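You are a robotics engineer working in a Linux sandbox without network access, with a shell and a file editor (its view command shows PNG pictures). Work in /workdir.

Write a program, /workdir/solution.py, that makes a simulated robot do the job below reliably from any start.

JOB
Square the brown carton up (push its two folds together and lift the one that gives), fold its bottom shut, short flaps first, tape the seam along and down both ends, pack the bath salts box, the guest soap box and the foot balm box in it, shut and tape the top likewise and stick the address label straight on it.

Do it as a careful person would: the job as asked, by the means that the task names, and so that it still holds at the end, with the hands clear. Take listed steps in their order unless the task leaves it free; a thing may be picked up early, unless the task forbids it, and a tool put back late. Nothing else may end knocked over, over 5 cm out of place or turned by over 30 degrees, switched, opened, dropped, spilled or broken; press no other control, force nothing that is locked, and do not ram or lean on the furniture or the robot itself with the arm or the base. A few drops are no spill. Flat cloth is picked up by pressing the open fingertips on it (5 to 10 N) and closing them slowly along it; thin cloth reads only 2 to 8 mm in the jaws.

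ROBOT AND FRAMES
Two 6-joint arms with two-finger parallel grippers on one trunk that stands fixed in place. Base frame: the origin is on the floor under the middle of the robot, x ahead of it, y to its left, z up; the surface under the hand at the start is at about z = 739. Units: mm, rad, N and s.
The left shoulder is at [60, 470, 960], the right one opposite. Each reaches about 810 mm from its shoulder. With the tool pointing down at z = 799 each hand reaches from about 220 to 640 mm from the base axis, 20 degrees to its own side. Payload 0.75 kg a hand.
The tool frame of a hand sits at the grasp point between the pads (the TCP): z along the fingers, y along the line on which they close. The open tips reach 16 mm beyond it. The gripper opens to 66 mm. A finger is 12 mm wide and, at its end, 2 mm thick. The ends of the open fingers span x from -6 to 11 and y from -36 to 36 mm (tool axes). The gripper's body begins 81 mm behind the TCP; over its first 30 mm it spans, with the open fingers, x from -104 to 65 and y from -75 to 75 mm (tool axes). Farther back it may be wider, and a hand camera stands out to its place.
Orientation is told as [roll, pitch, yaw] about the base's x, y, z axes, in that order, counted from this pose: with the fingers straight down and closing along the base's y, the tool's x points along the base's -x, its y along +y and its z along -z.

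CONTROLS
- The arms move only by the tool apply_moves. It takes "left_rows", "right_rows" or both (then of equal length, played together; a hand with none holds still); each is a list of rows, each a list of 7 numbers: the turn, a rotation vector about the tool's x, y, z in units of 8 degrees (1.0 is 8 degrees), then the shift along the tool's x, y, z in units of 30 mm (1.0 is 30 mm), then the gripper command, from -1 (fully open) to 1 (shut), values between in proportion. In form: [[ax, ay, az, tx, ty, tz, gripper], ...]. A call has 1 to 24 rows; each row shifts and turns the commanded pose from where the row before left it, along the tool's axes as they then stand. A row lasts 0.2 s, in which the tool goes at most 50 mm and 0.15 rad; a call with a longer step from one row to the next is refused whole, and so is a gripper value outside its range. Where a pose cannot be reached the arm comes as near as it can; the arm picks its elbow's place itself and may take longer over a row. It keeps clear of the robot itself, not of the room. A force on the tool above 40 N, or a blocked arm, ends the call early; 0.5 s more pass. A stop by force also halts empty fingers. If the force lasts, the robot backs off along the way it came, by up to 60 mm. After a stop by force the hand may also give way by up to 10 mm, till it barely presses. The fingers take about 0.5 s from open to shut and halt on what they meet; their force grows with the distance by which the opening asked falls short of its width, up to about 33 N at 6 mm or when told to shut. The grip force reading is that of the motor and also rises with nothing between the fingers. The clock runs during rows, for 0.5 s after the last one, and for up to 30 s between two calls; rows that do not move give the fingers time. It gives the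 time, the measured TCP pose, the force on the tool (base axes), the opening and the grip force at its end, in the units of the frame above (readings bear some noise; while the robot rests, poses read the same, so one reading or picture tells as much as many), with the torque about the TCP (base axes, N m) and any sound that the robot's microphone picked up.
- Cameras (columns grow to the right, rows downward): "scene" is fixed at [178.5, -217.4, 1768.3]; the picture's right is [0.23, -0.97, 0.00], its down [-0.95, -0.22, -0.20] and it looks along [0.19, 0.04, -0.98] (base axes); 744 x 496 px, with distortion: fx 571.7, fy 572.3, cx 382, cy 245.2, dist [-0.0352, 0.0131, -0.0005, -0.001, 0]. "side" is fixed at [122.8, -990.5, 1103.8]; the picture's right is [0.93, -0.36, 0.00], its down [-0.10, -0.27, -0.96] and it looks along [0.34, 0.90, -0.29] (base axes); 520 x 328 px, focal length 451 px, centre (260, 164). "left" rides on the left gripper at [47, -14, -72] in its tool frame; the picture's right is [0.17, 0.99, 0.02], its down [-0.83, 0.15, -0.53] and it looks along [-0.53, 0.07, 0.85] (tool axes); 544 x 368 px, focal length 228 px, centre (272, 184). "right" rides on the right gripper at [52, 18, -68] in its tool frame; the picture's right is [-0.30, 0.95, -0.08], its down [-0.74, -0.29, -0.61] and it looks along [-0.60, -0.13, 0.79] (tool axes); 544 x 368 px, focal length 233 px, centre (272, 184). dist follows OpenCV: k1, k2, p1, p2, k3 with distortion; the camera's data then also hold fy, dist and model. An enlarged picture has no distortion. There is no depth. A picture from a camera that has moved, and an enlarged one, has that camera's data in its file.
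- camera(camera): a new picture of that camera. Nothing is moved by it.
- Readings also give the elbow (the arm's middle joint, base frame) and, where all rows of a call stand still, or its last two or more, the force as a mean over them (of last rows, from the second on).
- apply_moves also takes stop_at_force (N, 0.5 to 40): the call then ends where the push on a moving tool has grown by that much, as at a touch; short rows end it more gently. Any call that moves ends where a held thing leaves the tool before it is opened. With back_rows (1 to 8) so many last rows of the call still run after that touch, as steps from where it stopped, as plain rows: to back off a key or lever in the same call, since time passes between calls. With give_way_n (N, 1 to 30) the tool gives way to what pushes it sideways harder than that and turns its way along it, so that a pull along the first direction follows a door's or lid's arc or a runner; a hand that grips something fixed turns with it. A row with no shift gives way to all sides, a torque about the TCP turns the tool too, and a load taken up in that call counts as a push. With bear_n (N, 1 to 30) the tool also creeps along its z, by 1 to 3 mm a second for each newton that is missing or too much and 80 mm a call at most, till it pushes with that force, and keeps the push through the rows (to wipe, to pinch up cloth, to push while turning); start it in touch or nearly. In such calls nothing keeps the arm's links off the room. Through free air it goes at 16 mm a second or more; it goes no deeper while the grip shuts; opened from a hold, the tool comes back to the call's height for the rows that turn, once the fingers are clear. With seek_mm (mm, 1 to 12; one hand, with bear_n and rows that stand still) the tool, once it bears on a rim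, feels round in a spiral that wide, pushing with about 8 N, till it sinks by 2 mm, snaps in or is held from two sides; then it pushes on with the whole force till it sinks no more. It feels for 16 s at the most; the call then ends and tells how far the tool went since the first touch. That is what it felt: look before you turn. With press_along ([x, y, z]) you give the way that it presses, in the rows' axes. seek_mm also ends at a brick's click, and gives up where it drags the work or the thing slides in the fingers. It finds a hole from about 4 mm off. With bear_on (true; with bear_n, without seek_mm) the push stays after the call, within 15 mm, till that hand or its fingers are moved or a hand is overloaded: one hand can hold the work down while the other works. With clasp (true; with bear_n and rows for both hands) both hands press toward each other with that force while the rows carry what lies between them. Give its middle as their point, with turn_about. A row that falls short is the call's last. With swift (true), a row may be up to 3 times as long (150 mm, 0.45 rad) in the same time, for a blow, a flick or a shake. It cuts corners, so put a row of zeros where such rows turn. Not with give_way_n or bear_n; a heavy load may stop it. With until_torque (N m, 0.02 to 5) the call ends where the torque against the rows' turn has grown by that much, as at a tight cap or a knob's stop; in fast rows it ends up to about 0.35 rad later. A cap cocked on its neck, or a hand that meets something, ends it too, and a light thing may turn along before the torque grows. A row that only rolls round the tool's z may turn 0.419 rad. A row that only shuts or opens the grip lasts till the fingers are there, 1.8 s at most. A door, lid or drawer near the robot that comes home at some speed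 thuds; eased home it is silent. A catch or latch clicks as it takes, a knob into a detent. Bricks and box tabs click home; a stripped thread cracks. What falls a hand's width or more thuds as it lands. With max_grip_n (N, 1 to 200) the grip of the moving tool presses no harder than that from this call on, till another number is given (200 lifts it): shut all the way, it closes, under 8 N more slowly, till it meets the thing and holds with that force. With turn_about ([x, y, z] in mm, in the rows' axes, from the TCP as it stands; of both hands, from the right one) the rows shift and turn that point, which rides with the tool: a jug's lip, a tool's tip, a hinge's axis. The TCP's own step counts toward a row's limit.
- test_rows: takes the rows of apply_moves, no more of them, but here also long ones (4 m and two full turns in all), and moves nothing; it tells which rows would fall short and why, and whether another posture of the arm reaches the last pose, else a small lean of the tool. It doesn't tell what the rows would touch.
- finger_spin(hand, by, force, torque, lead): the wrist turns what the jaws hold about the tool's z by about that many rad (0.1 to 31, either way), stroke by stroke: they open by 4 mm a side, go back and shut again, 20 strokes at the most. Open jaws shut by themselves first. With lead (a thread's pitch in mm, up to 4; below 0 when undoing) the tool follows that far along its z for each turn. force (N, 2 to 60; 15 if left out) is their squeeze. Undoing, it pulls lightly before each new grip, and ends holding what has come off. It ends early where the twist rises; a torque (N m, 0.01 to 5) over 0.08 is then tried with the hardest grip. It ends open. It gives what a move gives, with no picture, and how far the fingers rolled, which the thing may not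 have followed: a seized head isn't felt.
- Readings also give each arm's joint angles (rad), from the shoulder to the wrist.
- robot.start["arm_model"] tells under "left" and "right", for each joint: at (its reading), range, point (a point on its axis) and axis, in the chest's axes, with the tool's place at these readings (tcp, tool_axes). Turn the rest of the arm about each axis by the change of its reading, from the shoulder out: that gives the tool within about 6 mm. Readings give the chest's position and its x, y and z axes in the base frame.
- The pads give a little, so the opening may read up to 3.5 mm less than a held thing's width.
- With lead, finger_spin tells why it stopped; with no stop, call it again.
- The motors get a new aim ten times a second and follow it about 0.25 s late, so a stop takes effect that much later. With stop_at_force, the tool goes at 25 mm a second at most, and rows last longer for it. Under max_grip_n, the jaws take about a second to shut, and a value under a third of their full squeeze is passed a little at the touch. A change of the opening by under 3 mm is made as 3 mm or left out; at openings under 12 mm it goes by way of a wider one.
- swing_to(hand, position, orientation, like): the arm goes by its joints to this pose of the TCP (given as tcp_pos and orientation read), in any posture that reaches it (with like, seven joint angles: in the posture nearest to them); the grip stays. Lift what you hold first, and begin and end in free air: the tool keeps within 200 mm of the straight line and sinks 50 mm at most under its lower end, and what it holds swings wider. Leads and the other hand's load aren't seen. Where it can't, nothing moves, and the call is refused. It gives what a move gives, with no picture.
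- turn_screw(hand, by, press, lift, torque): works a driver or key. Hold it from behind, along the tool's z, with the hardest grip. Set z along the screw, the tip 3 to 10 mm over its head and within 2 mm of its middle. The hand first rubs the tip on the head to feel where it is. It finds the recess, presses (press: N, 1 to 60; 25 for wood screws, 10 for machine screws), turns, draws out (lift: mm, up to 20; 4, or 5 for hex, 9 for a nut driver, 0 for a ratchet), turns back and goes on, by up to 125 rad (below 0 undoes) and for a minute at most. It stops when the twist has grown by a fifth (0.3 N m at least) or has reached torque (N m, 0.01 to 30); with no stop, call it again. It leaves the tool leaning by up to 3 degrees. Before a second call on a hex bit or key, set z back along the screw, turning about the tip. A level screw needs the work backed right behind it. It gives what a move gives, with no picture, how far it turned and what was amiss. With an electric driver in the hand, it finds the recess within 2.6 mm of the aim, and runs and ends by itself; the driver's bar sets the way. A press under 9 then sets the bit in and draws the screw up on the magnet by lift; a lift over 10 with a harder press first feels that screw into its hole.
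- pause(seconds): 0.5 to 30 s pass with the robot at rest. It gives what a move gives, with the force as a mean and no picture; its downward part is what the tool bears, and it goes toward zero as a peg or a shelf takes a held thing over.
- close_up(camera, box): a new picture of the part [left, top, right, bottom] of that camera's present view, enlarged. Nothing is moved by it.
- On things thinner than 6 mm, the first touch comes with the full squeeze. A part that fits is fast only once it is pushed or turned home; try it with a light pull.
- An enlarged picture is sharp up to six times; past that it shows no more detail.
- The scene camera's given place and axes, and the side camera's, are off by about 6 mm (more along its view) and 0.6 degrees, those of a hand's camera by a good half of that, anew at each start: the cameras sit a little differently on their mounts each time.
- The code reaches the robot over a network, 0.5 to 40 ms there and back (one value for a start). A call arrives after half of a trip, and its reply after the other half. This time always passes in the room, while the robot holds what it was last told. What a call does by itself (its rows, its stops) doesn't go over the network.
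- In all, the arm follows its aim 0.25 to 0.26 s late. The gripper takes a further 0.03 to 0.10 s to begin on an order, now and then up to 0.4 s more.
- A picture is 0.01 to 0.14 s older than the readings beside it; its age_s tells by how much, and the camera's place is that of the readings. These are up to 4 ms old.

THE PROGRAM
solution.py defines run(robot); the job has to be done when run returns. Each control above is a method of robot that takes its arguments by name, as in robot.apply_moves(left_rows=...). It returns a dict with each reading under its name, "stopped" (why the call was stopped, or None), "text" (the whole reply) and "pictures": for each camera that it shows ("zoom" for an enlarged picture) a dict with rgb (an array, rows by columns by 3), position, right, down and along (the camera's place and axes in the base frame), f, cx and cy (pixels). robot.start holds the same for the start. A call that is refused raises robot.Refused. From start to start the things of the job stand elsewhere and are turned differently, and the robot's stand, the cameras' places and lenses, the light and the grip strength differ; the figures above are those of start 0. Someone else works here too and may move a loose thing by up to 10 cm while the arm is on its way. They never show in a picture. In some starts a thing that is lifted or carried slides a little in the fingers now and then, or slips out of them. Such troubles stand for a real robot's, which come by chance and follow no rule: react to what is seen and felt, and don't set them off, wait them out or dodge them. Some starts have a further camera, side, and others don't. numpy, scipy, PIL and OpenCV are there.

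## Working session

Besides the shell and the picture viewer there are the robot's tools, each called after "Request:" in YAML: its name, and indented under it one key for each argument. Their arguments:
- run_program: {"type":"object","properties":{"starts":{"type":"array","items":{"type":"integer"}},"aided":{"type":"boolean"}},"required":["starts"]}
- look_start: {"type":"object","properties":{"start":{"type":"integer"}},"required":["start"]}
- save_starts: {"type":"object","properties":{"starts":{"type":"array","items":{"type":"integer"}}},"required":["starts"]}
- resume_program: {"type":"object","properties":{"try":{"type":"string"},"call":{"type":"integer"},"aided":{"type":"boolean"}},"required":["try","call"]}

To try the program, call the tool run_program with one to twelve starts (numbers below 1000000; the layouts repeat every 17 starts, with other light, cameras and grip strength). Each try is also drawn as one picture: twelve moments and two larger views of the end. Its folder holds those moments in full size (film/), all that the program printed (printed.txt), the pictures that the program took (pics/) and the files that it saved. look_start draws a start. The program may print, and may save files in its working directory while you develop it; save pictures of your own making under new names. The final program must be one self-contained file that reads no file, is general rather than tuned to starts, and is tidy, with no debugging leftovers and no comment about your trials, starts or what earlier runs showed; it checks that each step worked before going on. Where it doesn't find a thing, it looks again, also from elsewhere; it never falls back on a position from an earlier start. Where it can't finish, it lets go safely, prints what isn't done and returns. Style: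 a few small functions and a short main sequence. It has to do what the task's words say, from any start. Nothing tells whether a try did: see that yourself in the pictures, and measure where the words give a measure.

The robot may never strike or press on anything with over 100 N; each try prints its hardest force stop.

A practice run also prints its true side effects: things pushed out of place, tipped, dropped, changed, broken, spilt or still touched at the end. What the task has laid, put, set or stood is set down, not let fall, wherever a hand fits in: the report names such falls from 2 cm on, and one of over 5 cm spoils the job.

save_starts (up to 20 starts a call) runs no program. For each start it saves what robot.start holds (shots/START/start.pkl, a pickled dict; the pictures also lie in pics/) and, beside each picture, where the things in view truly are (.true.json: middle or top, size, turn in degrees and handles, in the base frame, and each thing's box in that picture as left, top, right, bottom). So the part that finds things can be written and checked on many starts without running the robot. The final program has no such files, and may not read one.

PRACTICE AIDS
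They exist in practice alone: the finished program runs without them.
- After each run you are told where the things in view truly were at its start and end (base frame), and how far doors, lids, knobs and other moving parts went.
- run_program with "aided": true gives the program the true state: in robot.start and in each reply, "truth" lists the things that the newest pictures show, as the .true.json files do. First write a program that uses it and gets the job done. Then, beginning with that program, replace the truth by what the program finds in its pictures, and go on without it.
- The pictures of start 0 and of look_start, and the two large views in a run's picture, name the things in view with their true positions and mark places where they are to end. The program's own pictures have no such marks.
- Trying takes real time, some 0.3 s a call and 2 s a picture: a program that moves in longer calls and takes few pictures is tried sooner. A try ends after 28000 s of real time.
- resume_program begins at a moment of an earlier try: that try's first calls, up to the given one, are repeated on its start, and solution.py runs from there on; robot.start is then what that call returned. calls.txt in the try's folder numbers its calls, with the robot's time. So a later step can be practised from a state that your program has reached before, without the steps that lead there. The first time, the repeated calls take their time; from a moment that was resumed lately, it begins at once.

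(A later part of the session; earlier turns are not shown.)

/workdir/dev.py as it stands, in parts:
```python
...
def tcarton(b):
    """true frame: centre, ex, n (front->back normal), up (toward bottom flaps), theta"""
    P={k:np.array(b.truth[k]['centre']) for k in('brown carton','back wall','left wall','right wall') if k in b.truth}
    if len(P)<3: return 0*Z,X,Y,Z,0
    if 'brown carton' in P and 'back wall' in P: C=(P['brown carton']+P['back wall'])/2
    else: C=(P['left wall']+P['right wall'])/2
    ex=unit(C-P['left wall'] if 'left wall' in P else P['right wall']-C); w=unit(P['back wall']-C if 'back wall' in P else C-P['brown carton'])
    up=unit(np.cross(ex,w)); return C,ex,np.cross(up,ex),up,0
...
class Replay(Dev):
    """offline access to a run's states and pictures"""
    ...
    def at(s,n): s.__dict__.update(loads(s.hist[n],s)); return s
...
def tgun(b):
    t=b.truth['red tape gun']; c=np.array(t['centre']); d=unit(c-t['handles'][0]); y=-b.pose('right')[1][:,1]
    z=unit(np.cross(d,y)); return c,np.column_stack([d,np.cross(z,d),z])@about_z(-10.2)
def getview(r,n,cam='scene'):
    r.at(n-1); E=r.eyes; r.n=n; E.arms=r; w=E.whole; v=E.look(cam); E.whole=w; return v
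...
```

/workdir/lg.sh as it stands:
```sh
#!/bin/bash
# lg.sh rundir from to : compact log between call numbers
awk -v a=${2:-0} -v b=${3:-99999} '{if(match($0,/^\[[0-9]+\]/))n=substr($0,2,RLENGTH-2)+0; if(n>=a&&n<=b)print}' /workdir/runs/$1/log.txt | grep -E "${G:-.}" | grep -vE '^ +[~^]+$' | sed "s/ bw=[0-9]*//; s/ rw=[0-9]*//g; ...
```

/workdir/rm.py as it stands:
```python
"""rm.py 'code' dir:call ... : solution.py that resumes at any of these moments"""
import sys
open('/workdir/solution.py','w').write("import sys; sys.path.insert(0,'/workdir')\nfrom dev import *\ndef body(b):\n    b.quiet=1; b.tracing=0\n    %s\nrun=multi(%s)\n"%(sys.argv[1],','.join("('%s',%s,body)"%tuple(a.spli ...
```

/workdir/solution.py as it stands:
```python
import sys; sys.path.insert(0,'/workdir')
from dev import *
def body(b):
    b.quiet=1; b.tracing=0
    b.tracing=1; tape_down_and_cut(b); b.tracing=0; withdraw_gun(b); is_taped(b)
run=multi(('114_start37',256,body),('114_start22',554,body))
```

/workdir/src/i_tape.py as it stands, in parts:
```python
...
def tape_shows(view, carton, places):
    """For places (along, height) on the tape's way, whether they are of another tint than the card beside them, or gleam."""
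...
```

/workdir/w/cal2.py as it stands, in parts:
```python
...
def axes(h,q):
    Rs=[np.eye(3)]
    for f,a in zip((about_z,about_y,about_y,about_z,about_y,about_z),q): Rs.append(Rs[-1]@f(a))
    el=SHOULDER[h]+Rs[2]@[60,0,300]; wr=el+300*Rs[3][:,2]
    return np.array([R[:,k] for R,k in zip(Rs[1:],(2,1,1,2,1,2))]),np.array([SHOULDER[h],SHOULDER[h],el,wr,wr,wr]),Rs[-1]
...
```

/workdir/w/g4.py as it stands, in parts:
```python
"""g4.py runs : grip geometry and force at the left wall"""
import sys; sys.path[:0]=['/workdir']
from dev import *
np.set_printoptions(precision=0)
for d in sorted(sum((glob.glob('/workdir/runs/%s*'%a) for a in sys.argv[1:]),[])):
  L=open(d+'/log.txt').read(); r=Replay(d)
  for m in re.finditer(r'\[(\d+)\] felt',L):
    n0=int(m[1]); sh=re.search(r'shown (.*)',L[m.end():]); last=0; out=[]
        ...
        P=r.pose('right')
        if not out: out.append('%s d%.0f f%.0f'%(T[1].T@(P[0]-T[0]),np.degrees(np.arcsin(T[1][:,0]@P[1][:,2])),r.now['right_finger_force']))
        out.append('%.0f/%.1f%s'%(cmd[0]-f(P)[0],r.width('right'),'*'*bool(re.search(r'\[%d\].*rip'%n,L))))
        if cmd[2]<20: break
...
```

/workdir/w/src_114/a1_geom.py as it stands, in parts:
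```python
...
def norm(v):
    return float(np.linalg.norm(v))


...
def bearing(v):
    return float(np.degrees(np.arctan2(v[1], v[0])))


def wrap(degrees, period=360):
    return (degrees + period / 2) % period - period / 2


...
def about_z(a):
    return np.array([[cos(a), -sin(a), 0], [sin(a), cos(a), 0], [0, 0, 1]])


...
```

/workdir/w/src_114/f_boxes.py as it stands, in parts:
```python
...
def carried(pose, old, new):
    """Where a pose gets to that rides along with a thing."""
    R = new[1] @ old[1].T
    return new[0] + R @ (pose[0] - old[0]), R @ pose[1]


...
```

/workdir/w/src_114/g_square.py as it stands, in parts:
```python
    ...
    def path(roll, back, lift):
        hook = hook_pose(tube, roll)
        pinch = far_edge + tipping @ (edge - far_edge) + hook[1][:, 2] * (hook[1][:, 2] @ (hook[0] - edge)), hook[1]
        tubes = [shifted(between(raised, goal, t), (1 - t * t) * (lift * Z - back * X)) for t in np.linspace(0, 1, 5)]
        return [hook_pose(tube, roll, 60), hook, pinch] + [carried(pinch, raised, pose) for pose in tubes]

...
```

```bash
cd /workdir; export OMP_NUM_THREADS=1
cat > w/g5.py <<'E'
"""g5.py runs : true roller at the left wall, rips, and the segments seen"""
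import sys; sys.path[:0]=['/workdir']
from dev import *
def segs(r,n,h):
    v=getview(r,n,h); e=1 if h=='right' else -1
    return ''.join('#' if s else '-' for s in tape_shows(v,r.carton,[(e*(END-12),z) for z in (43,25,7)]))
for d in sorted(sum((glob.glob('/workdir/runs/%s*'%a) for a in sys.argv[1:]),[])):
  L=open(d+'/log.txt').read(); r=Replay(d)
  for m in re.finditer(r'\[(\d+)\] felt',L):
    n0=int(m[1]); sh=re.search(r'\[(\d+)\] tape.*\n\[(\d+)\] tape.*\n.*shown',L[m.end():]); last=0; out=[]
    if not sh or (d.endswith('114_start48') and n0>400): continue
    for n in range(n0,n0+18):
        if n in r.pics or n not in r.hist: continue
        r.at(n); c=r.carton; T=tgun(r); C=tcarton(r); A=about_z(c.yaw+wrap(bearing(C[1])-c.yaw,180)); f=lambda h:(lambda G:c.axes.T@(G[0]+G[1]@ROLLER-c.middle))(carried(ORIGIN,r.gun_hold,h))
        if norm(r.aim['right'][0]-last)<.1: continue
        last=r.aim['right'][0]; cmd=f(r.aim['right'])
        if cmd[2]>45 or cmd[0]<-120: continue
        t=A.T@(T[0]+T[1]@ROLLER-C[0]); ax=A.T@T[1][:,2]
        out.append('%.0f,%.0f,%.0f,a%.0f%s'%(t[0]+125.6,t[1],t[2],-57*ax[0],'*'*bool(re.search(r'\[%d\].*rip'%n,L))))
        if cmd[2]<20: break
    print(d[-10:].replace('_start',' '),'t' if c.flaps[4] else 'b','f%.0f'%r.now['right_finger_force'],segs(r,int(sh[2]),'right'),segs(r,int(sh[1]),'left'),' '.join(out[:1]+out[1:][-3:]))
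E
python3 w/g5.py 112 114
```

```text
12 17 b f25 ### ### 0,-2,27,a-1* -1,-5,-2,a-0
12 19 b f32 ### ### 1,4,25,a2* 3,5,-6,a3*
12 19 t f33 ### ##- -2,-15,25,a7* -3,-23,-5,a9
12 21 b f31 ### ### 1,-10,26,a2* 1,-9,-4,a2*
12 22 b f26 ### ##- -1,-13,26,a2 1,-13,22,a3 -1,-15,19,a3 -1,-19,-9,a4*
12 22 b f26 ### ##- -0,-12,28,a1* -1,-12,-5,a2
12 22 t f26 ### --- -2,-27,27,a7 -2,-30,24,a8 -3,-33,21,a9 -4,-36,-6,a9
12 23 b f33 ### ### -1,-2,27,a1* 0,-4,-4,a2*
12 25 b f33 ### ### -1,-3,29,a0* -1,-3,-2,a1*
12 25 t f33 ### ### -0,-1,30,a1* 0,1,-1,a1*
12 27 b f34 ##- ### -0,-4,28,a3* 0,-2,-1,a2*
12 27 t f33 ##- ### -0,-8,29,a3* -2,-18,-3,a7*
12 28 b f33 ### ### 1,-5,27,a1* 1,-6,-2,a2*
12 32 b f24 ##- ##- 0,-13,25,a2* -0,-10,-7,a2
14 22 b f26 ### ### -0,-13,33,a-0 0,-17,23,a1 1,-17,19,a1* -1,-15,-9,a1
14 22 t f26 ### --# 1,-8,33,a-0 -0,-17,19,a2 -1,-17,17,a2 -1,-20,-12,a4
14 22 t f26 ### #-# 2,-12,34,a-0* 0,-12,1,a1
14 22 t f27 ### #-# 1,-8,31,a-1 0,-11,22,a-0 0,-16,16,a1 -1,-18,-11,a2
14 22 t f26 ### ### 0,-4,33,a-2 1,-4,26,a-2 0,-4,23,a-2* 1,-4,-6,a-1*
14 34 b f24 ##- ### -0,-2,28,a-2 -1,-2,22,a-1 0,-4,21,a-1* 1,-5,-8,a0*
14 34 t f24 ##- ### 1,-1,29,a-2 1,-2,22,a-2 -0,-4,18,a-2* 0,-2,-10,a-1*
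14 35 b f33 ##- ### 1,8,34,a-3 -0,9,33,a-3* -1,5,-2,a-1*
14 35 t f33 ##- ### -1,9,34,a-3 0,6,34,a-2* -0,6,3,a-1*
14 37 b f21 -#- --- -1,-16,24,a2 -1,-19,15,a4 -2,-22,12,a4 -5,-27,-18,a6
14 37 b f21 -#- ##- -0,-12,24,a1* -1,-12,-7,a2
14 37 b f21 -#- ##- 183,-132,35,a30 193,-137,34,a29 197,-142,36,a30 198,-140,6,a30
14 38 b f32 ##- ##- -1,-2,34,a-2* -0,-3,3,a-0
14 38 t f33 ##- ### 1,2,33,a-1 1,3,31,a-1* 0,6,1,a-1*
14 40 b f32 ### ### -0,-14,29,a-0 -0,-14,27,a-0* -2,-17,-4,a1*
14 40 t f32 ### ### 1,-2,33,a-2 1,-2,32,a-3* 1,0,2,a-2*
14 41 b f28 ### ##- -1,-6,30,a-1 0,-9,28,a-0 -1,-10,25,a-0* 1,-11,-5,a1
14 46 b f33 -## ### -0,2,38,a-3* -2,1,3,a-1*
14 46 b f33 ### ### -0,3,39,a-0 -0,3,37,a-1* 1,-0,8,a0
14 46 t f33 ### ### -1,1,35,a-3 0,0,35,a-3 -1,1,33,a-3* 1,1,3,a-2*
14 47 b f33 ### ### 0,3,34,a-1 -1,3,32,a-1 1,-0,31,a-1* 0,-4,-1,a1*
14 47 t f32 ### ### 0,2,34,a-1 0,1,33,a-1* -1,-1,3,a0*
14 48 b f25 ##- ### -1,-4,26,a-2 1,-8,16,a-0 2,-11,16,a0* 1,-10,-10,a0
14 49 b f33 ##- ### -1,8,32,a-4* 1,8,1,a-2*
14 49 t f33 ##- ### 0,-3,32,a-1* 0,-2,0,a-0*
```

```bash
cd /workdir; export OMP_NUM_THREADS=1
python3 rm.py 'roll(b,OVER)
    for z in 48,30,10:
        roll(b,[(-END-12,z,61,4)]); b.tracing=1; roll(b,[(-END+24,z,61,4)],240); b.tracing=0;  roll(b,[(-END-12,z,61,4)])
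    roll(b,[(-END+28,14,58)]); roll(b,[(-END+28,14,44)])
    withdraw_gun(b); is_taped(b)' 114_start37:256 114_start22:554
```

```text
(no output)
```

Request:
resume_program:
  try: "114_start37"
  call: 256
  aided: true

```text
start 37: the program ran to its end; ended at 587 s after 34 calls; force stops 0; side effects: none; picture: runs/116_start37/film.png
truly, at the start (base frame, mm): brown carton middle [444.0, -147.0, 742.0], turned -68.0 degrees; bath salts box middle [385.0, 63.0, 761.0], turned -149.0 degrees; brown carton inside top [402.0, -164.0, 819.0], turned -68.0 degrees; guest soap box middle [384.0, 227.0, 756.0], turned -3.0 degrees; foot balm box middle [259.0, 169.0, 759.0], turned -47.0 degrees; address label middle [525.0, 125.0, 815.0], turned -76.0 degrees; brown carton left bottom flap middle [352.0, -146.0, 749.0], turned to 0.0 degrees (shut 90.0, open 0.0); brown carton front bottom flap middle [361.0, -180.0, 742.0], turned to 0.0 degrees (shut 90.0, open 0.0); brown carton left wall middle [431.0, -115.0, 749.0], turned to 2.0 degrees (shut 90.0, open 0.0); brown carton back bottom flap middle [417.0, -319.0, 751.0], turned to 0.0 degrees (shut 90.0, open 0.0); brown carton left top flap middle [509.0, -83.0, 749.0], turned to 0.0 degrees (shut 90.0, open 0.0); brown carton front top flap middle [526.0, -114.0, 742.0], turned to 0.0 degrees (shut 90.0, open 0.0); brown carton back wall middle [499.0, -286.0, 751.0], turned to 178.0 degrees (shut 90.0, open 0.0); brown carton right bottom flap middle [433.0, -351.0, 745.0], turned to -0.0 degrees (shut 90.0, open 0.0); brown carton right wall middle [512.0, -319.0, 745.0], turned to 2.0 degrees (shut 90.0, open 0.0); label feeder middle [550.0, 131.0, 778.0], turned -76.0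 degrees
truly, at the end (base frame, mm): brown carton middle [357.0, -228.0, 867.0], turned -43.0 degrees; bath salts box middle [379.0, 325.0, 761.0], turned -179.0 degrees; brown carton inside top [410.0, -172.0, 911.0], turned -43.0 degrees; guest soap box middle [384.0, 227.0, 756.0], turned -3.0 degrees; foot balm box middle [259.0, 169.0, 759.0], turned -47.0 degrees; address label middle [525.0, 125.0, 815.0], turned -76.0 degrees; red tape gun middle [576.0, -537.0, 769.0], turned -21.0 degrees
truly, parts that move: brown carton left bottom flap turns from 90 (shut) to 0 (open) degrees: 0 at the start, 0 to 90.2 on the way, 90.1 at the end; brown carton front bottom flap turns from 90 (shut) to 0 (open) degrees: 0 at the start, 0 to 90.3 on the way, 90.2 at the end; brown carton left wall turns from 90 (shut) to 0 (open) degrees: 2 at the start, 2 to 87.4 on the way, 87.4 at the end; brown carton back bottom flap turns from 90 (shut) to 0 (open) degrees: 0 at the start, 0 to 90.3 on the way, 90.3 at the end; brown carton left top flap turns from 90 (shut) to 0 (open) degrees: 0 at the start, 0 to 0 on the way, -0 at the end; brown carton front top flap turns from 90 (shut) to 0 (open) degrees: 0 at the start, 0 to 0.7 on the way, 0.7 at the end; brown carton back wall turns from 90 (shut) to 0 (open) degrees: 178 at the start, 92.6 to 178 on the way, 92.6 at the end; brown carton right bottom flap turns from 90 (shut) to 0 (open) degrees: -0 at the start, -0 to 90 on the way, 90 at the end
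```

```bash
cd /workdir; ./lg.sh $(ls runs | tail -1)
```

```text
[257] rip
[259] [-101 48 61 4] [-126 -13 28] [-1 6 -6] M 6 12 | [355 -226 867 -43 90]
[262] [-101 30 61 4] [-127 -14 4] [-1 8 -7] M 5 6 | [356 -228 867 -43 90]
[265] [-101 10 61 4] [-127 -16 -14] [-1 8 -8] M 5 4
[268] snap
[285] seen [410 -177 -44 87 90 90 90 90] [77] [412 -174 867]
[286] tape [-41 -40 -41 -41 -41 -42 -42 -41 -42 -43 -42 -42 -43 -42 -42 -44 -43 -43 -44 -44 -44]
[288] tape [3 2 1 1 0 -1]
[289] tape [-2 -3 -15 -20 -11 -0]
[290] shown [np.float64(1) np.float64(0) np.float64(0666666666666666)]
[290] END t 586 real 82
```

```bash
cd /workdir && wc -l src/*.py && cat src/i_tape.py
```

```text
   191 src/a1_geom.py
    49 src/a2_solids.py
   214 src/b_arms.py
   183 src/c1_sight.py
    39 src/c2_carton.py
   177 src/c3_find.py
    67 src/d_calibrate.py
   136 src/e_cell.py
    93 src/f_boxes.py
   291 src/g_square.py
   231 src/h_flaps.py
   260 src/i_tape.py
   111 src/j_flip.py
    92 src/k_pack.py
   102 src/l_label.py
    31 src/m_main.py
  2267 total


# ---------------------------------------------------------------- taping

ORIGIN = np.zeros(3), np.eye(3)
HANDLE, NOSE, DROOP = np.array([-46, -18, -3]), np.array([154, -51, -29]), 42
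END, TOP = LONG / 2 + CARD + 12, HALF_HEIGHT[0] + CARD + 12


def gun_grasp(gun, tilt, twist=0):
    return gun[0] + gun[1] @ HANDLE, gun[1] @ leaning(heading(twist), tilt, 180)


USUAL_HOLD = shifted(gun_grasp(ORIGIN, DROOP + 7), [-9, 0, -7])  # it sags a little once it hangs free


def gun_lift(gun, tilt, twist):
    """The hand's path from above the handle on; the gun turns in a light grip while its nose rests on the table."""
    grasp = gun_grasp(gun, tilt, twist)
    path = [shifted(grasp, -70 * grasp[1][:, 2]), grasp]
    for t, lift in (0.5, 0), (1, 0), (1, 90):
        lean = tilt + t * (min(tilt, 6) - tilt)
        place = gun[0] + gun[1] @ (NOSE + about_y(t * (DROOP - lean)) @ (HANDLE - NOSE)) + lift * Z
        beyond = max(0, norm((place - SHOULDER["right"])[:2]) - 560)
        path.append((place - t * beyond * outward("right", place), gun_grasp(gun, lean, twist)[1]))
    return path


def plan_lift(cell, gun):
    def margins(path):
        yield from cell.margins("right", path, cell.obstacles("gun", "trunk"))
        yield gap(hand_blocks("right", path[1]), TRUNK) - 18

    return best((gun_lift(gun, tilt, twist) for tilt in (0, 10, 20, 28, 36, -12, -24) for twist in (0, 7, -7, 14, -14)),
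                margins, 8, "grasp the tape gun")


def pick_gun(cell):
    at_home = cell.gun is cell.gun_home and bool(cell.solids["gun"])
    for again in range(6):
        if again or not cell.solids["gun"]:
            cell.park("right")
            cell.see_gun()
            cell.gun_home = cell.gun if at_home else cell.gun_home
        before, path = cell.gun, plan_lift(cell, cell.gun)
        cell.reach(right=path, right_width=66, height=1000)
        if (seen := refind_gun(cell.eyes.look("right"), cell.gun)) or again % 2:
            cell.say("gun", seen and (before[1].T @ (seen[0] - before[0]), rotvec(seen[1] @ before[1].T)[2]), refind_gun.dbg[1] * 100)  # DEV
            path = [carried(pose, before, seen or before) for pose in path]
            cell.arrive(right=path[1], speed=80)
            cell.jaws(right=0, force=12, rest=5)
            cell.gun_hold, cell.solids["gun"], at_home = USUAL_HOLD, [], False
            if cell.move(right=path[2:4], speed=80) and cell.jaws(right=0) and cell.move(right=path[4]) and 18 < cell.width("right") < 26:
                cell.push["right"] = 4.3 * Z
                return
            cell.jaws(right=66)
            cell.move(right=path[4])
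    raise Failed("the tape gun could not be picked up")


def put_gun(cell, place):
    """Lay the gun down, nose first."""
    slid = place[1] @ (cell.gun_hold[0] - HANDLE) * [0.7, 0.7, 0]
    path = [shifted(pose, slid) for pose in plan_lift(cell, place)[::-1]]
    cell.reach(right=path, height=min(1080, cell.aim["right"][0][2] + 60))
    cell.arrive(right=shifted(path[1], 10 * Z), within=4)
    cell.push["right"] = 0 * Z
    cell.move(right=path[1:4], speed=60)
    cell.jaws(right=66)
    cell.move(right=path[4])
    cell.gun, cell.solids["gun"] = place, gun_blocks(place)


@persistent
def move_gun(cell, place):
    pick_gun(cell)
    put_gun(cell, place)
    cell.park()


def return_gun(cell):
    """See to it that the gun lies where it was found."""
    for _ in range(4):
        cell.see_gun()
        cell.say("gun lies", cell.gun_home[1].T @ (cell.gun[0] - cell.gun_home[0]), rotvec(cell.gun[1] @ cell.gun_home[1].T)[2])  # DEV
        if norm(cell.gun[0] - cell.gun_home[0]) < 32 and norm(rotvec(cell.gun[1] @ cell.gun_home[1].T)) < 18:
            return
        move_gun(cell, cell.gun_home)
    raise Failed("the tape gun does not lie in its place")


def clear_gun(cell, needed):
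    """Lay the gun aside for the time being, if it lies where room is needed."""
    def margins(place):
        yield gap(gun_blocks(place), needed) - 10
        yield gap(gun_blocks(place), cell.obstacles("gun")) - 10
        yield norm((place[0] + place[1] @ HANDLE - SHOULDER["right"])[:2]) - 250
        yield 620 - norm((place[0] + place[1] @ HANDLE - SHOULDER["right"])[:2])

    if gap(cell.solids["gun"], needed) < 5:
        shifts = sorted(itertools.product(range(-60, 61, 20), range(0, -221, -20), [0]), key=norm)
        move_gun(cell, best((shifted(cell.gun_home, by) for by in shifts), margins, 15, "lay the tape gun aside"))


def gun_at(carton, along, height, lean, aside=0):
    """The upright gun with its roller at a place by the seam; the lean is positive with the handle ahead."""
    bend = max(lean, 0) / 14  # leaning ahead, it bends the wrist aside
    R = about_z(carton.yaw) @ about_y(-lean) @ turn(X, bend) @ np.column_stack([-Z, X, -Y])
    return carton.at(along, aside + 2 * bend, height) - R @ ROLLER, R


def holding(cell, gun):
    """The pose of the right hand that brings the gun in it into a pose."""
    return carried(cell.gun_hold, ORIGIN, gun)


def see_held_gun(cell):
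    """How the gun sits in the fingers."""
    hand, before = cell.pose("right"), cell.gun_hold

    def hold(x):
        return before[0] + x[:3], turn(x[3:], 1) @ before[1]

    def blocks(x):
        gun = carried(ORIGIN, hold(x), hand)
        return ([block(*gun, [-150, -28, -15], [-28, -7, 15]), block(gun[0] + gun[1] @ ROLLER, gun[1] @ about_z(117), [0, 11, -24], [100, 12, 24])]
                + disc(gun, ROLL, 53, -24, 24, 9) + disc(gun, ROLLER, 12, -24, 24, 4))

    view = cell.eyes.look("scene", np.r_[corners(blocks(np.zeros(6))) + [40, 40, 0], corners(blocks(np.zeros(6))) - [40, 40, 0]])
    mask = view.mask(AMBER) | view.mask(RED)
    x, seen = max((fit(lambda x: [(view, view.pose, blocks(x), mask)], [0, 0, 0, 0, droop, 0], [5, 1.5, 4, 1, 8, 1], (20, 8, 4))
                   for droop in (0, -8, 8)), key=lambda result: result[1][0])
    cell.dbg = view, blocks(x), mask  # DEV
    cell.say("hold", x, seen * 100)  # DEV
    return hold(x) if seen[0] > 0.4 else before


def roller_path(cell, steps):
    return [holding(cell, gun_at(cell.carton, *step)) for step in steps]


READY = [(END + 22, TOP, -25), (END + 22, 30, -36)]
UP_AND_OVER = [(END - 24, 63, -46), (END - 16, TOP + 6, -46), (END - 15, TOP + 18, -38), (94, TOP + 10, -20),
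               (92, TOP - 15, -12, -7), (40, TOP - 15, 0, -8)]
ALONG = [(-20, TOP - 15, 12, -8), (-70, TOP - 15, 22, -6)]
OVER = [(-108, TOP - 15, 40, -3), (-END - 4, TOP - 8, 54), (-END - 12, TOP - 8, 56), (-END - 4, 40, 61)]
DOWNWARD = [(-END - 2, 56, 66, 4), (-END + 16, 56, 66, 4), (-END + 26, 48, 66, 5), (-END + 30, 36, 66, 6), (-END + 32, 24, 65, 7), (-END + 34, 12, 63, 8)]


def steady_pose(carton):
    """The left hand on the far flap, beside the gun's way."""
    return tips_at(carton.at(0, 52, HALF_HEIGHT[0] + CARD), leaning(heading(carton.yaw - 42), 64))


def roll(cell, steps, speed=50):
    """Run the roller through places by the seam. Tells what was heard."""
    cell.sounds.clear()
    cell.trace = lambda i: [(np.array(steps[i]), cell.carton.axes.T @ (T[0] + T[1] @ ROLLER - tcarton(cell)[0]), cell.carton.axes.T @ rotvec(T[1] @ gun_at(cell.carton, *steps[i])[1].T), "M", 10 * cell.carton.axes[:, 1] @ cell.now["right_moment"], steps[i][0] - roller_place(cell)[0]) for T in [tgun(cell)]][0]  # DEV
    if not cell.move(right=roller_path(cell, steps), speed=speed):
        raise Mishap("the tape gun was stopped on its way")
    return cell.sounds


def roller_place(cell):
    gun = carried(ORIGIN, cell.gun_hold, cell.pose("right"))
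    return cell.carton.axes.T @ (gun[0] + gun[1] @ ROLLER - cell.carton.middle)


def feel_top(cell):
    """Correct the height of the gun in the fingers while its roller stands on the carton."""
    cell.say("felt", roller_place(cell) - TOP * Z)  # DEV
    cell.gun_hold = shifted(cell.gun_hold, (roller_place(cell)[2] - TOP) * carried(ORIGIN, cell.gun_hold, cell.pose("right"))[1][2])


def lift_left_hand(cell):
    if cell.push["left"].any():
        cell.bear("left", 0)
        cell.shift(40 * Z)
        cell.grip["left"] = 1
        cell.move(shifted(steady_pose(cell.carton), 40 * Z + 130 * heading(cell.carton.yaw + 135)))


def tape_up_and_along(cell):
    """Begin a strip on the right end wall, pressing ever harder till the tape is heard to take, and draw it along the seam."""
    roll(cell, [(END + 4, 18, -43)])
    for overlap in 22, 26, 30:
        if "rip" in roll(cell, [(END - overlap, 18, -44)]):
            break
    roll(cell, [(END - overlap - 6, 20, -44), (END - overlap - 6, 56, -45)] + UP_AND_OVER)
    lift_left_hand(cell)
    feel_top(cell)
    roll(cell, ALONG)


def steady_carton(cell):
    steady = steady_pose(cell.carton)
    steady = shifted(steady, max(0, stretch("left", steady) - 584) * (cell.carton.axes @ [-1, 0.3, 0]))
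    cell.move(shifted(steady, 25 * Z))
    cell.settle(shifted(steady, 25 * Z), within=4)
    cell.move(cell.leading("left", shifted(steady, -2 * Z)), speed=60)
    cell.bear("left", 11)


def tape_down_and_cut(cell):
    """Take the strip down the left end wall, and tip the gun till its blade cuts."""
    roll(cell, OVER)
    if roller_place(cell)[2] > 45:  # it still hangs on the edge
        roll(cell, [(-END - 24, TOP, 52), (-END - 16, 40, 58), OVER[-1]])
    roll(cell, DOWNWARD)
    for lean in 46, 40, 34:
        if "snap" in roll(cell, [(DOWNWARD[-1][0], 14, lean)]):
            break


def withdraw_gun(cell):
    along, _, height = np.clip(roller_place(cell) * [1.35, 1, 1], -150, 150)
    roll(cell, [(along, height + 6, -along / 4.5), (along, TOP + 40, -along / 5)])
    lift_left_hand(cell)
    cell.park("left")
    roll(cell, [(x, TOP + 50, -x / 10) for x in (max(along, 0), 90)], 150)
    if not cell.holds_gun():
        raise Mishap("the tape gun slipped out of the fingers")
    put_gun(cell, cell.gun_home if cell.carton.flaps[4] else cell.gun)


def tape_seam(cell):
    """Fetch the gun, tape the seam that the left hand holds shut, and lay the gun down again."""
    pick_gun(cell)
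    cell.reach(right=roller_path(cell, READY + UP_AND_OVER + ALONG + OVER), height=1080)
    cell.gun_hold = see_held_gun(cell)
    with contextlib.suppress(Mishap):
        tape_up_and_along(cell)
        steady_carton(cell)
        tape_down_and_cut(cell)
    withdraw_gun(cell)


def tape_shows(view, carton, places):
    """For places (along, height) on the tape's way, whether they are of another tint than the card beside them, or gleam."""
    rgb = sample(view.rgb, view.pixels(np.array([[carton.at(x, y, z) for y in (-11, -6, 6, 11, -48, -40, 40, 48)] for x, z in places])))
    tape, card = np.median(rgb[:, :4], axis=1) + 0.01, np.median(rgb[:, 4:], axis=1) + 0.01
    tint, gleam = tape[:, 2] / tape[:, 0] - card[:, 2] / card[:, 0], tape[:, 0] - card[:, 0]
    tape_shows.dbg, tape_shows.gleam = 100 * tint, 100 * gleam  # DEV
    return (np.abs(tint) > 0.08) | (gleam > 0.07)


def is_taped(cell):
    """Look whether the tape runs along the seam and down both ends."""
    cell.park()
    carton = see_standing(cell)
    shown = [tape_shows(cell.eyes.around(carton.middle, 170), carton, [(x, TOP - 14) for x in range(-100, 101, 10)]).mean()]
    cell.say("tape", tape_shows.dbg.round())  # DEV
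    cell.reach(eased("left", tips_at(carton.at(-200, 0, 70), leaning(heading(carton.yaw - 15), 30))),
               eased("right", tips_at(carton.at(175, 0, 70), leaning(-carton.axes[:, 0], 35, 180))), left_width=66, right_width=66, height=1000)
    for hand, end in ("left", -1), ("right", 1):
        shown.append(tape_shows(cell.eyes.look(hand), carton, [(end * (END - 12), z) for z in (48, 43, 30, 24, 12, 6)]).mean())
        cell.say("tape", tape_shows.dbg.round())  # DEV
    cell.park()
    cell.say("shown", shown)  # DEV
    return min(shown) > 0.8
```

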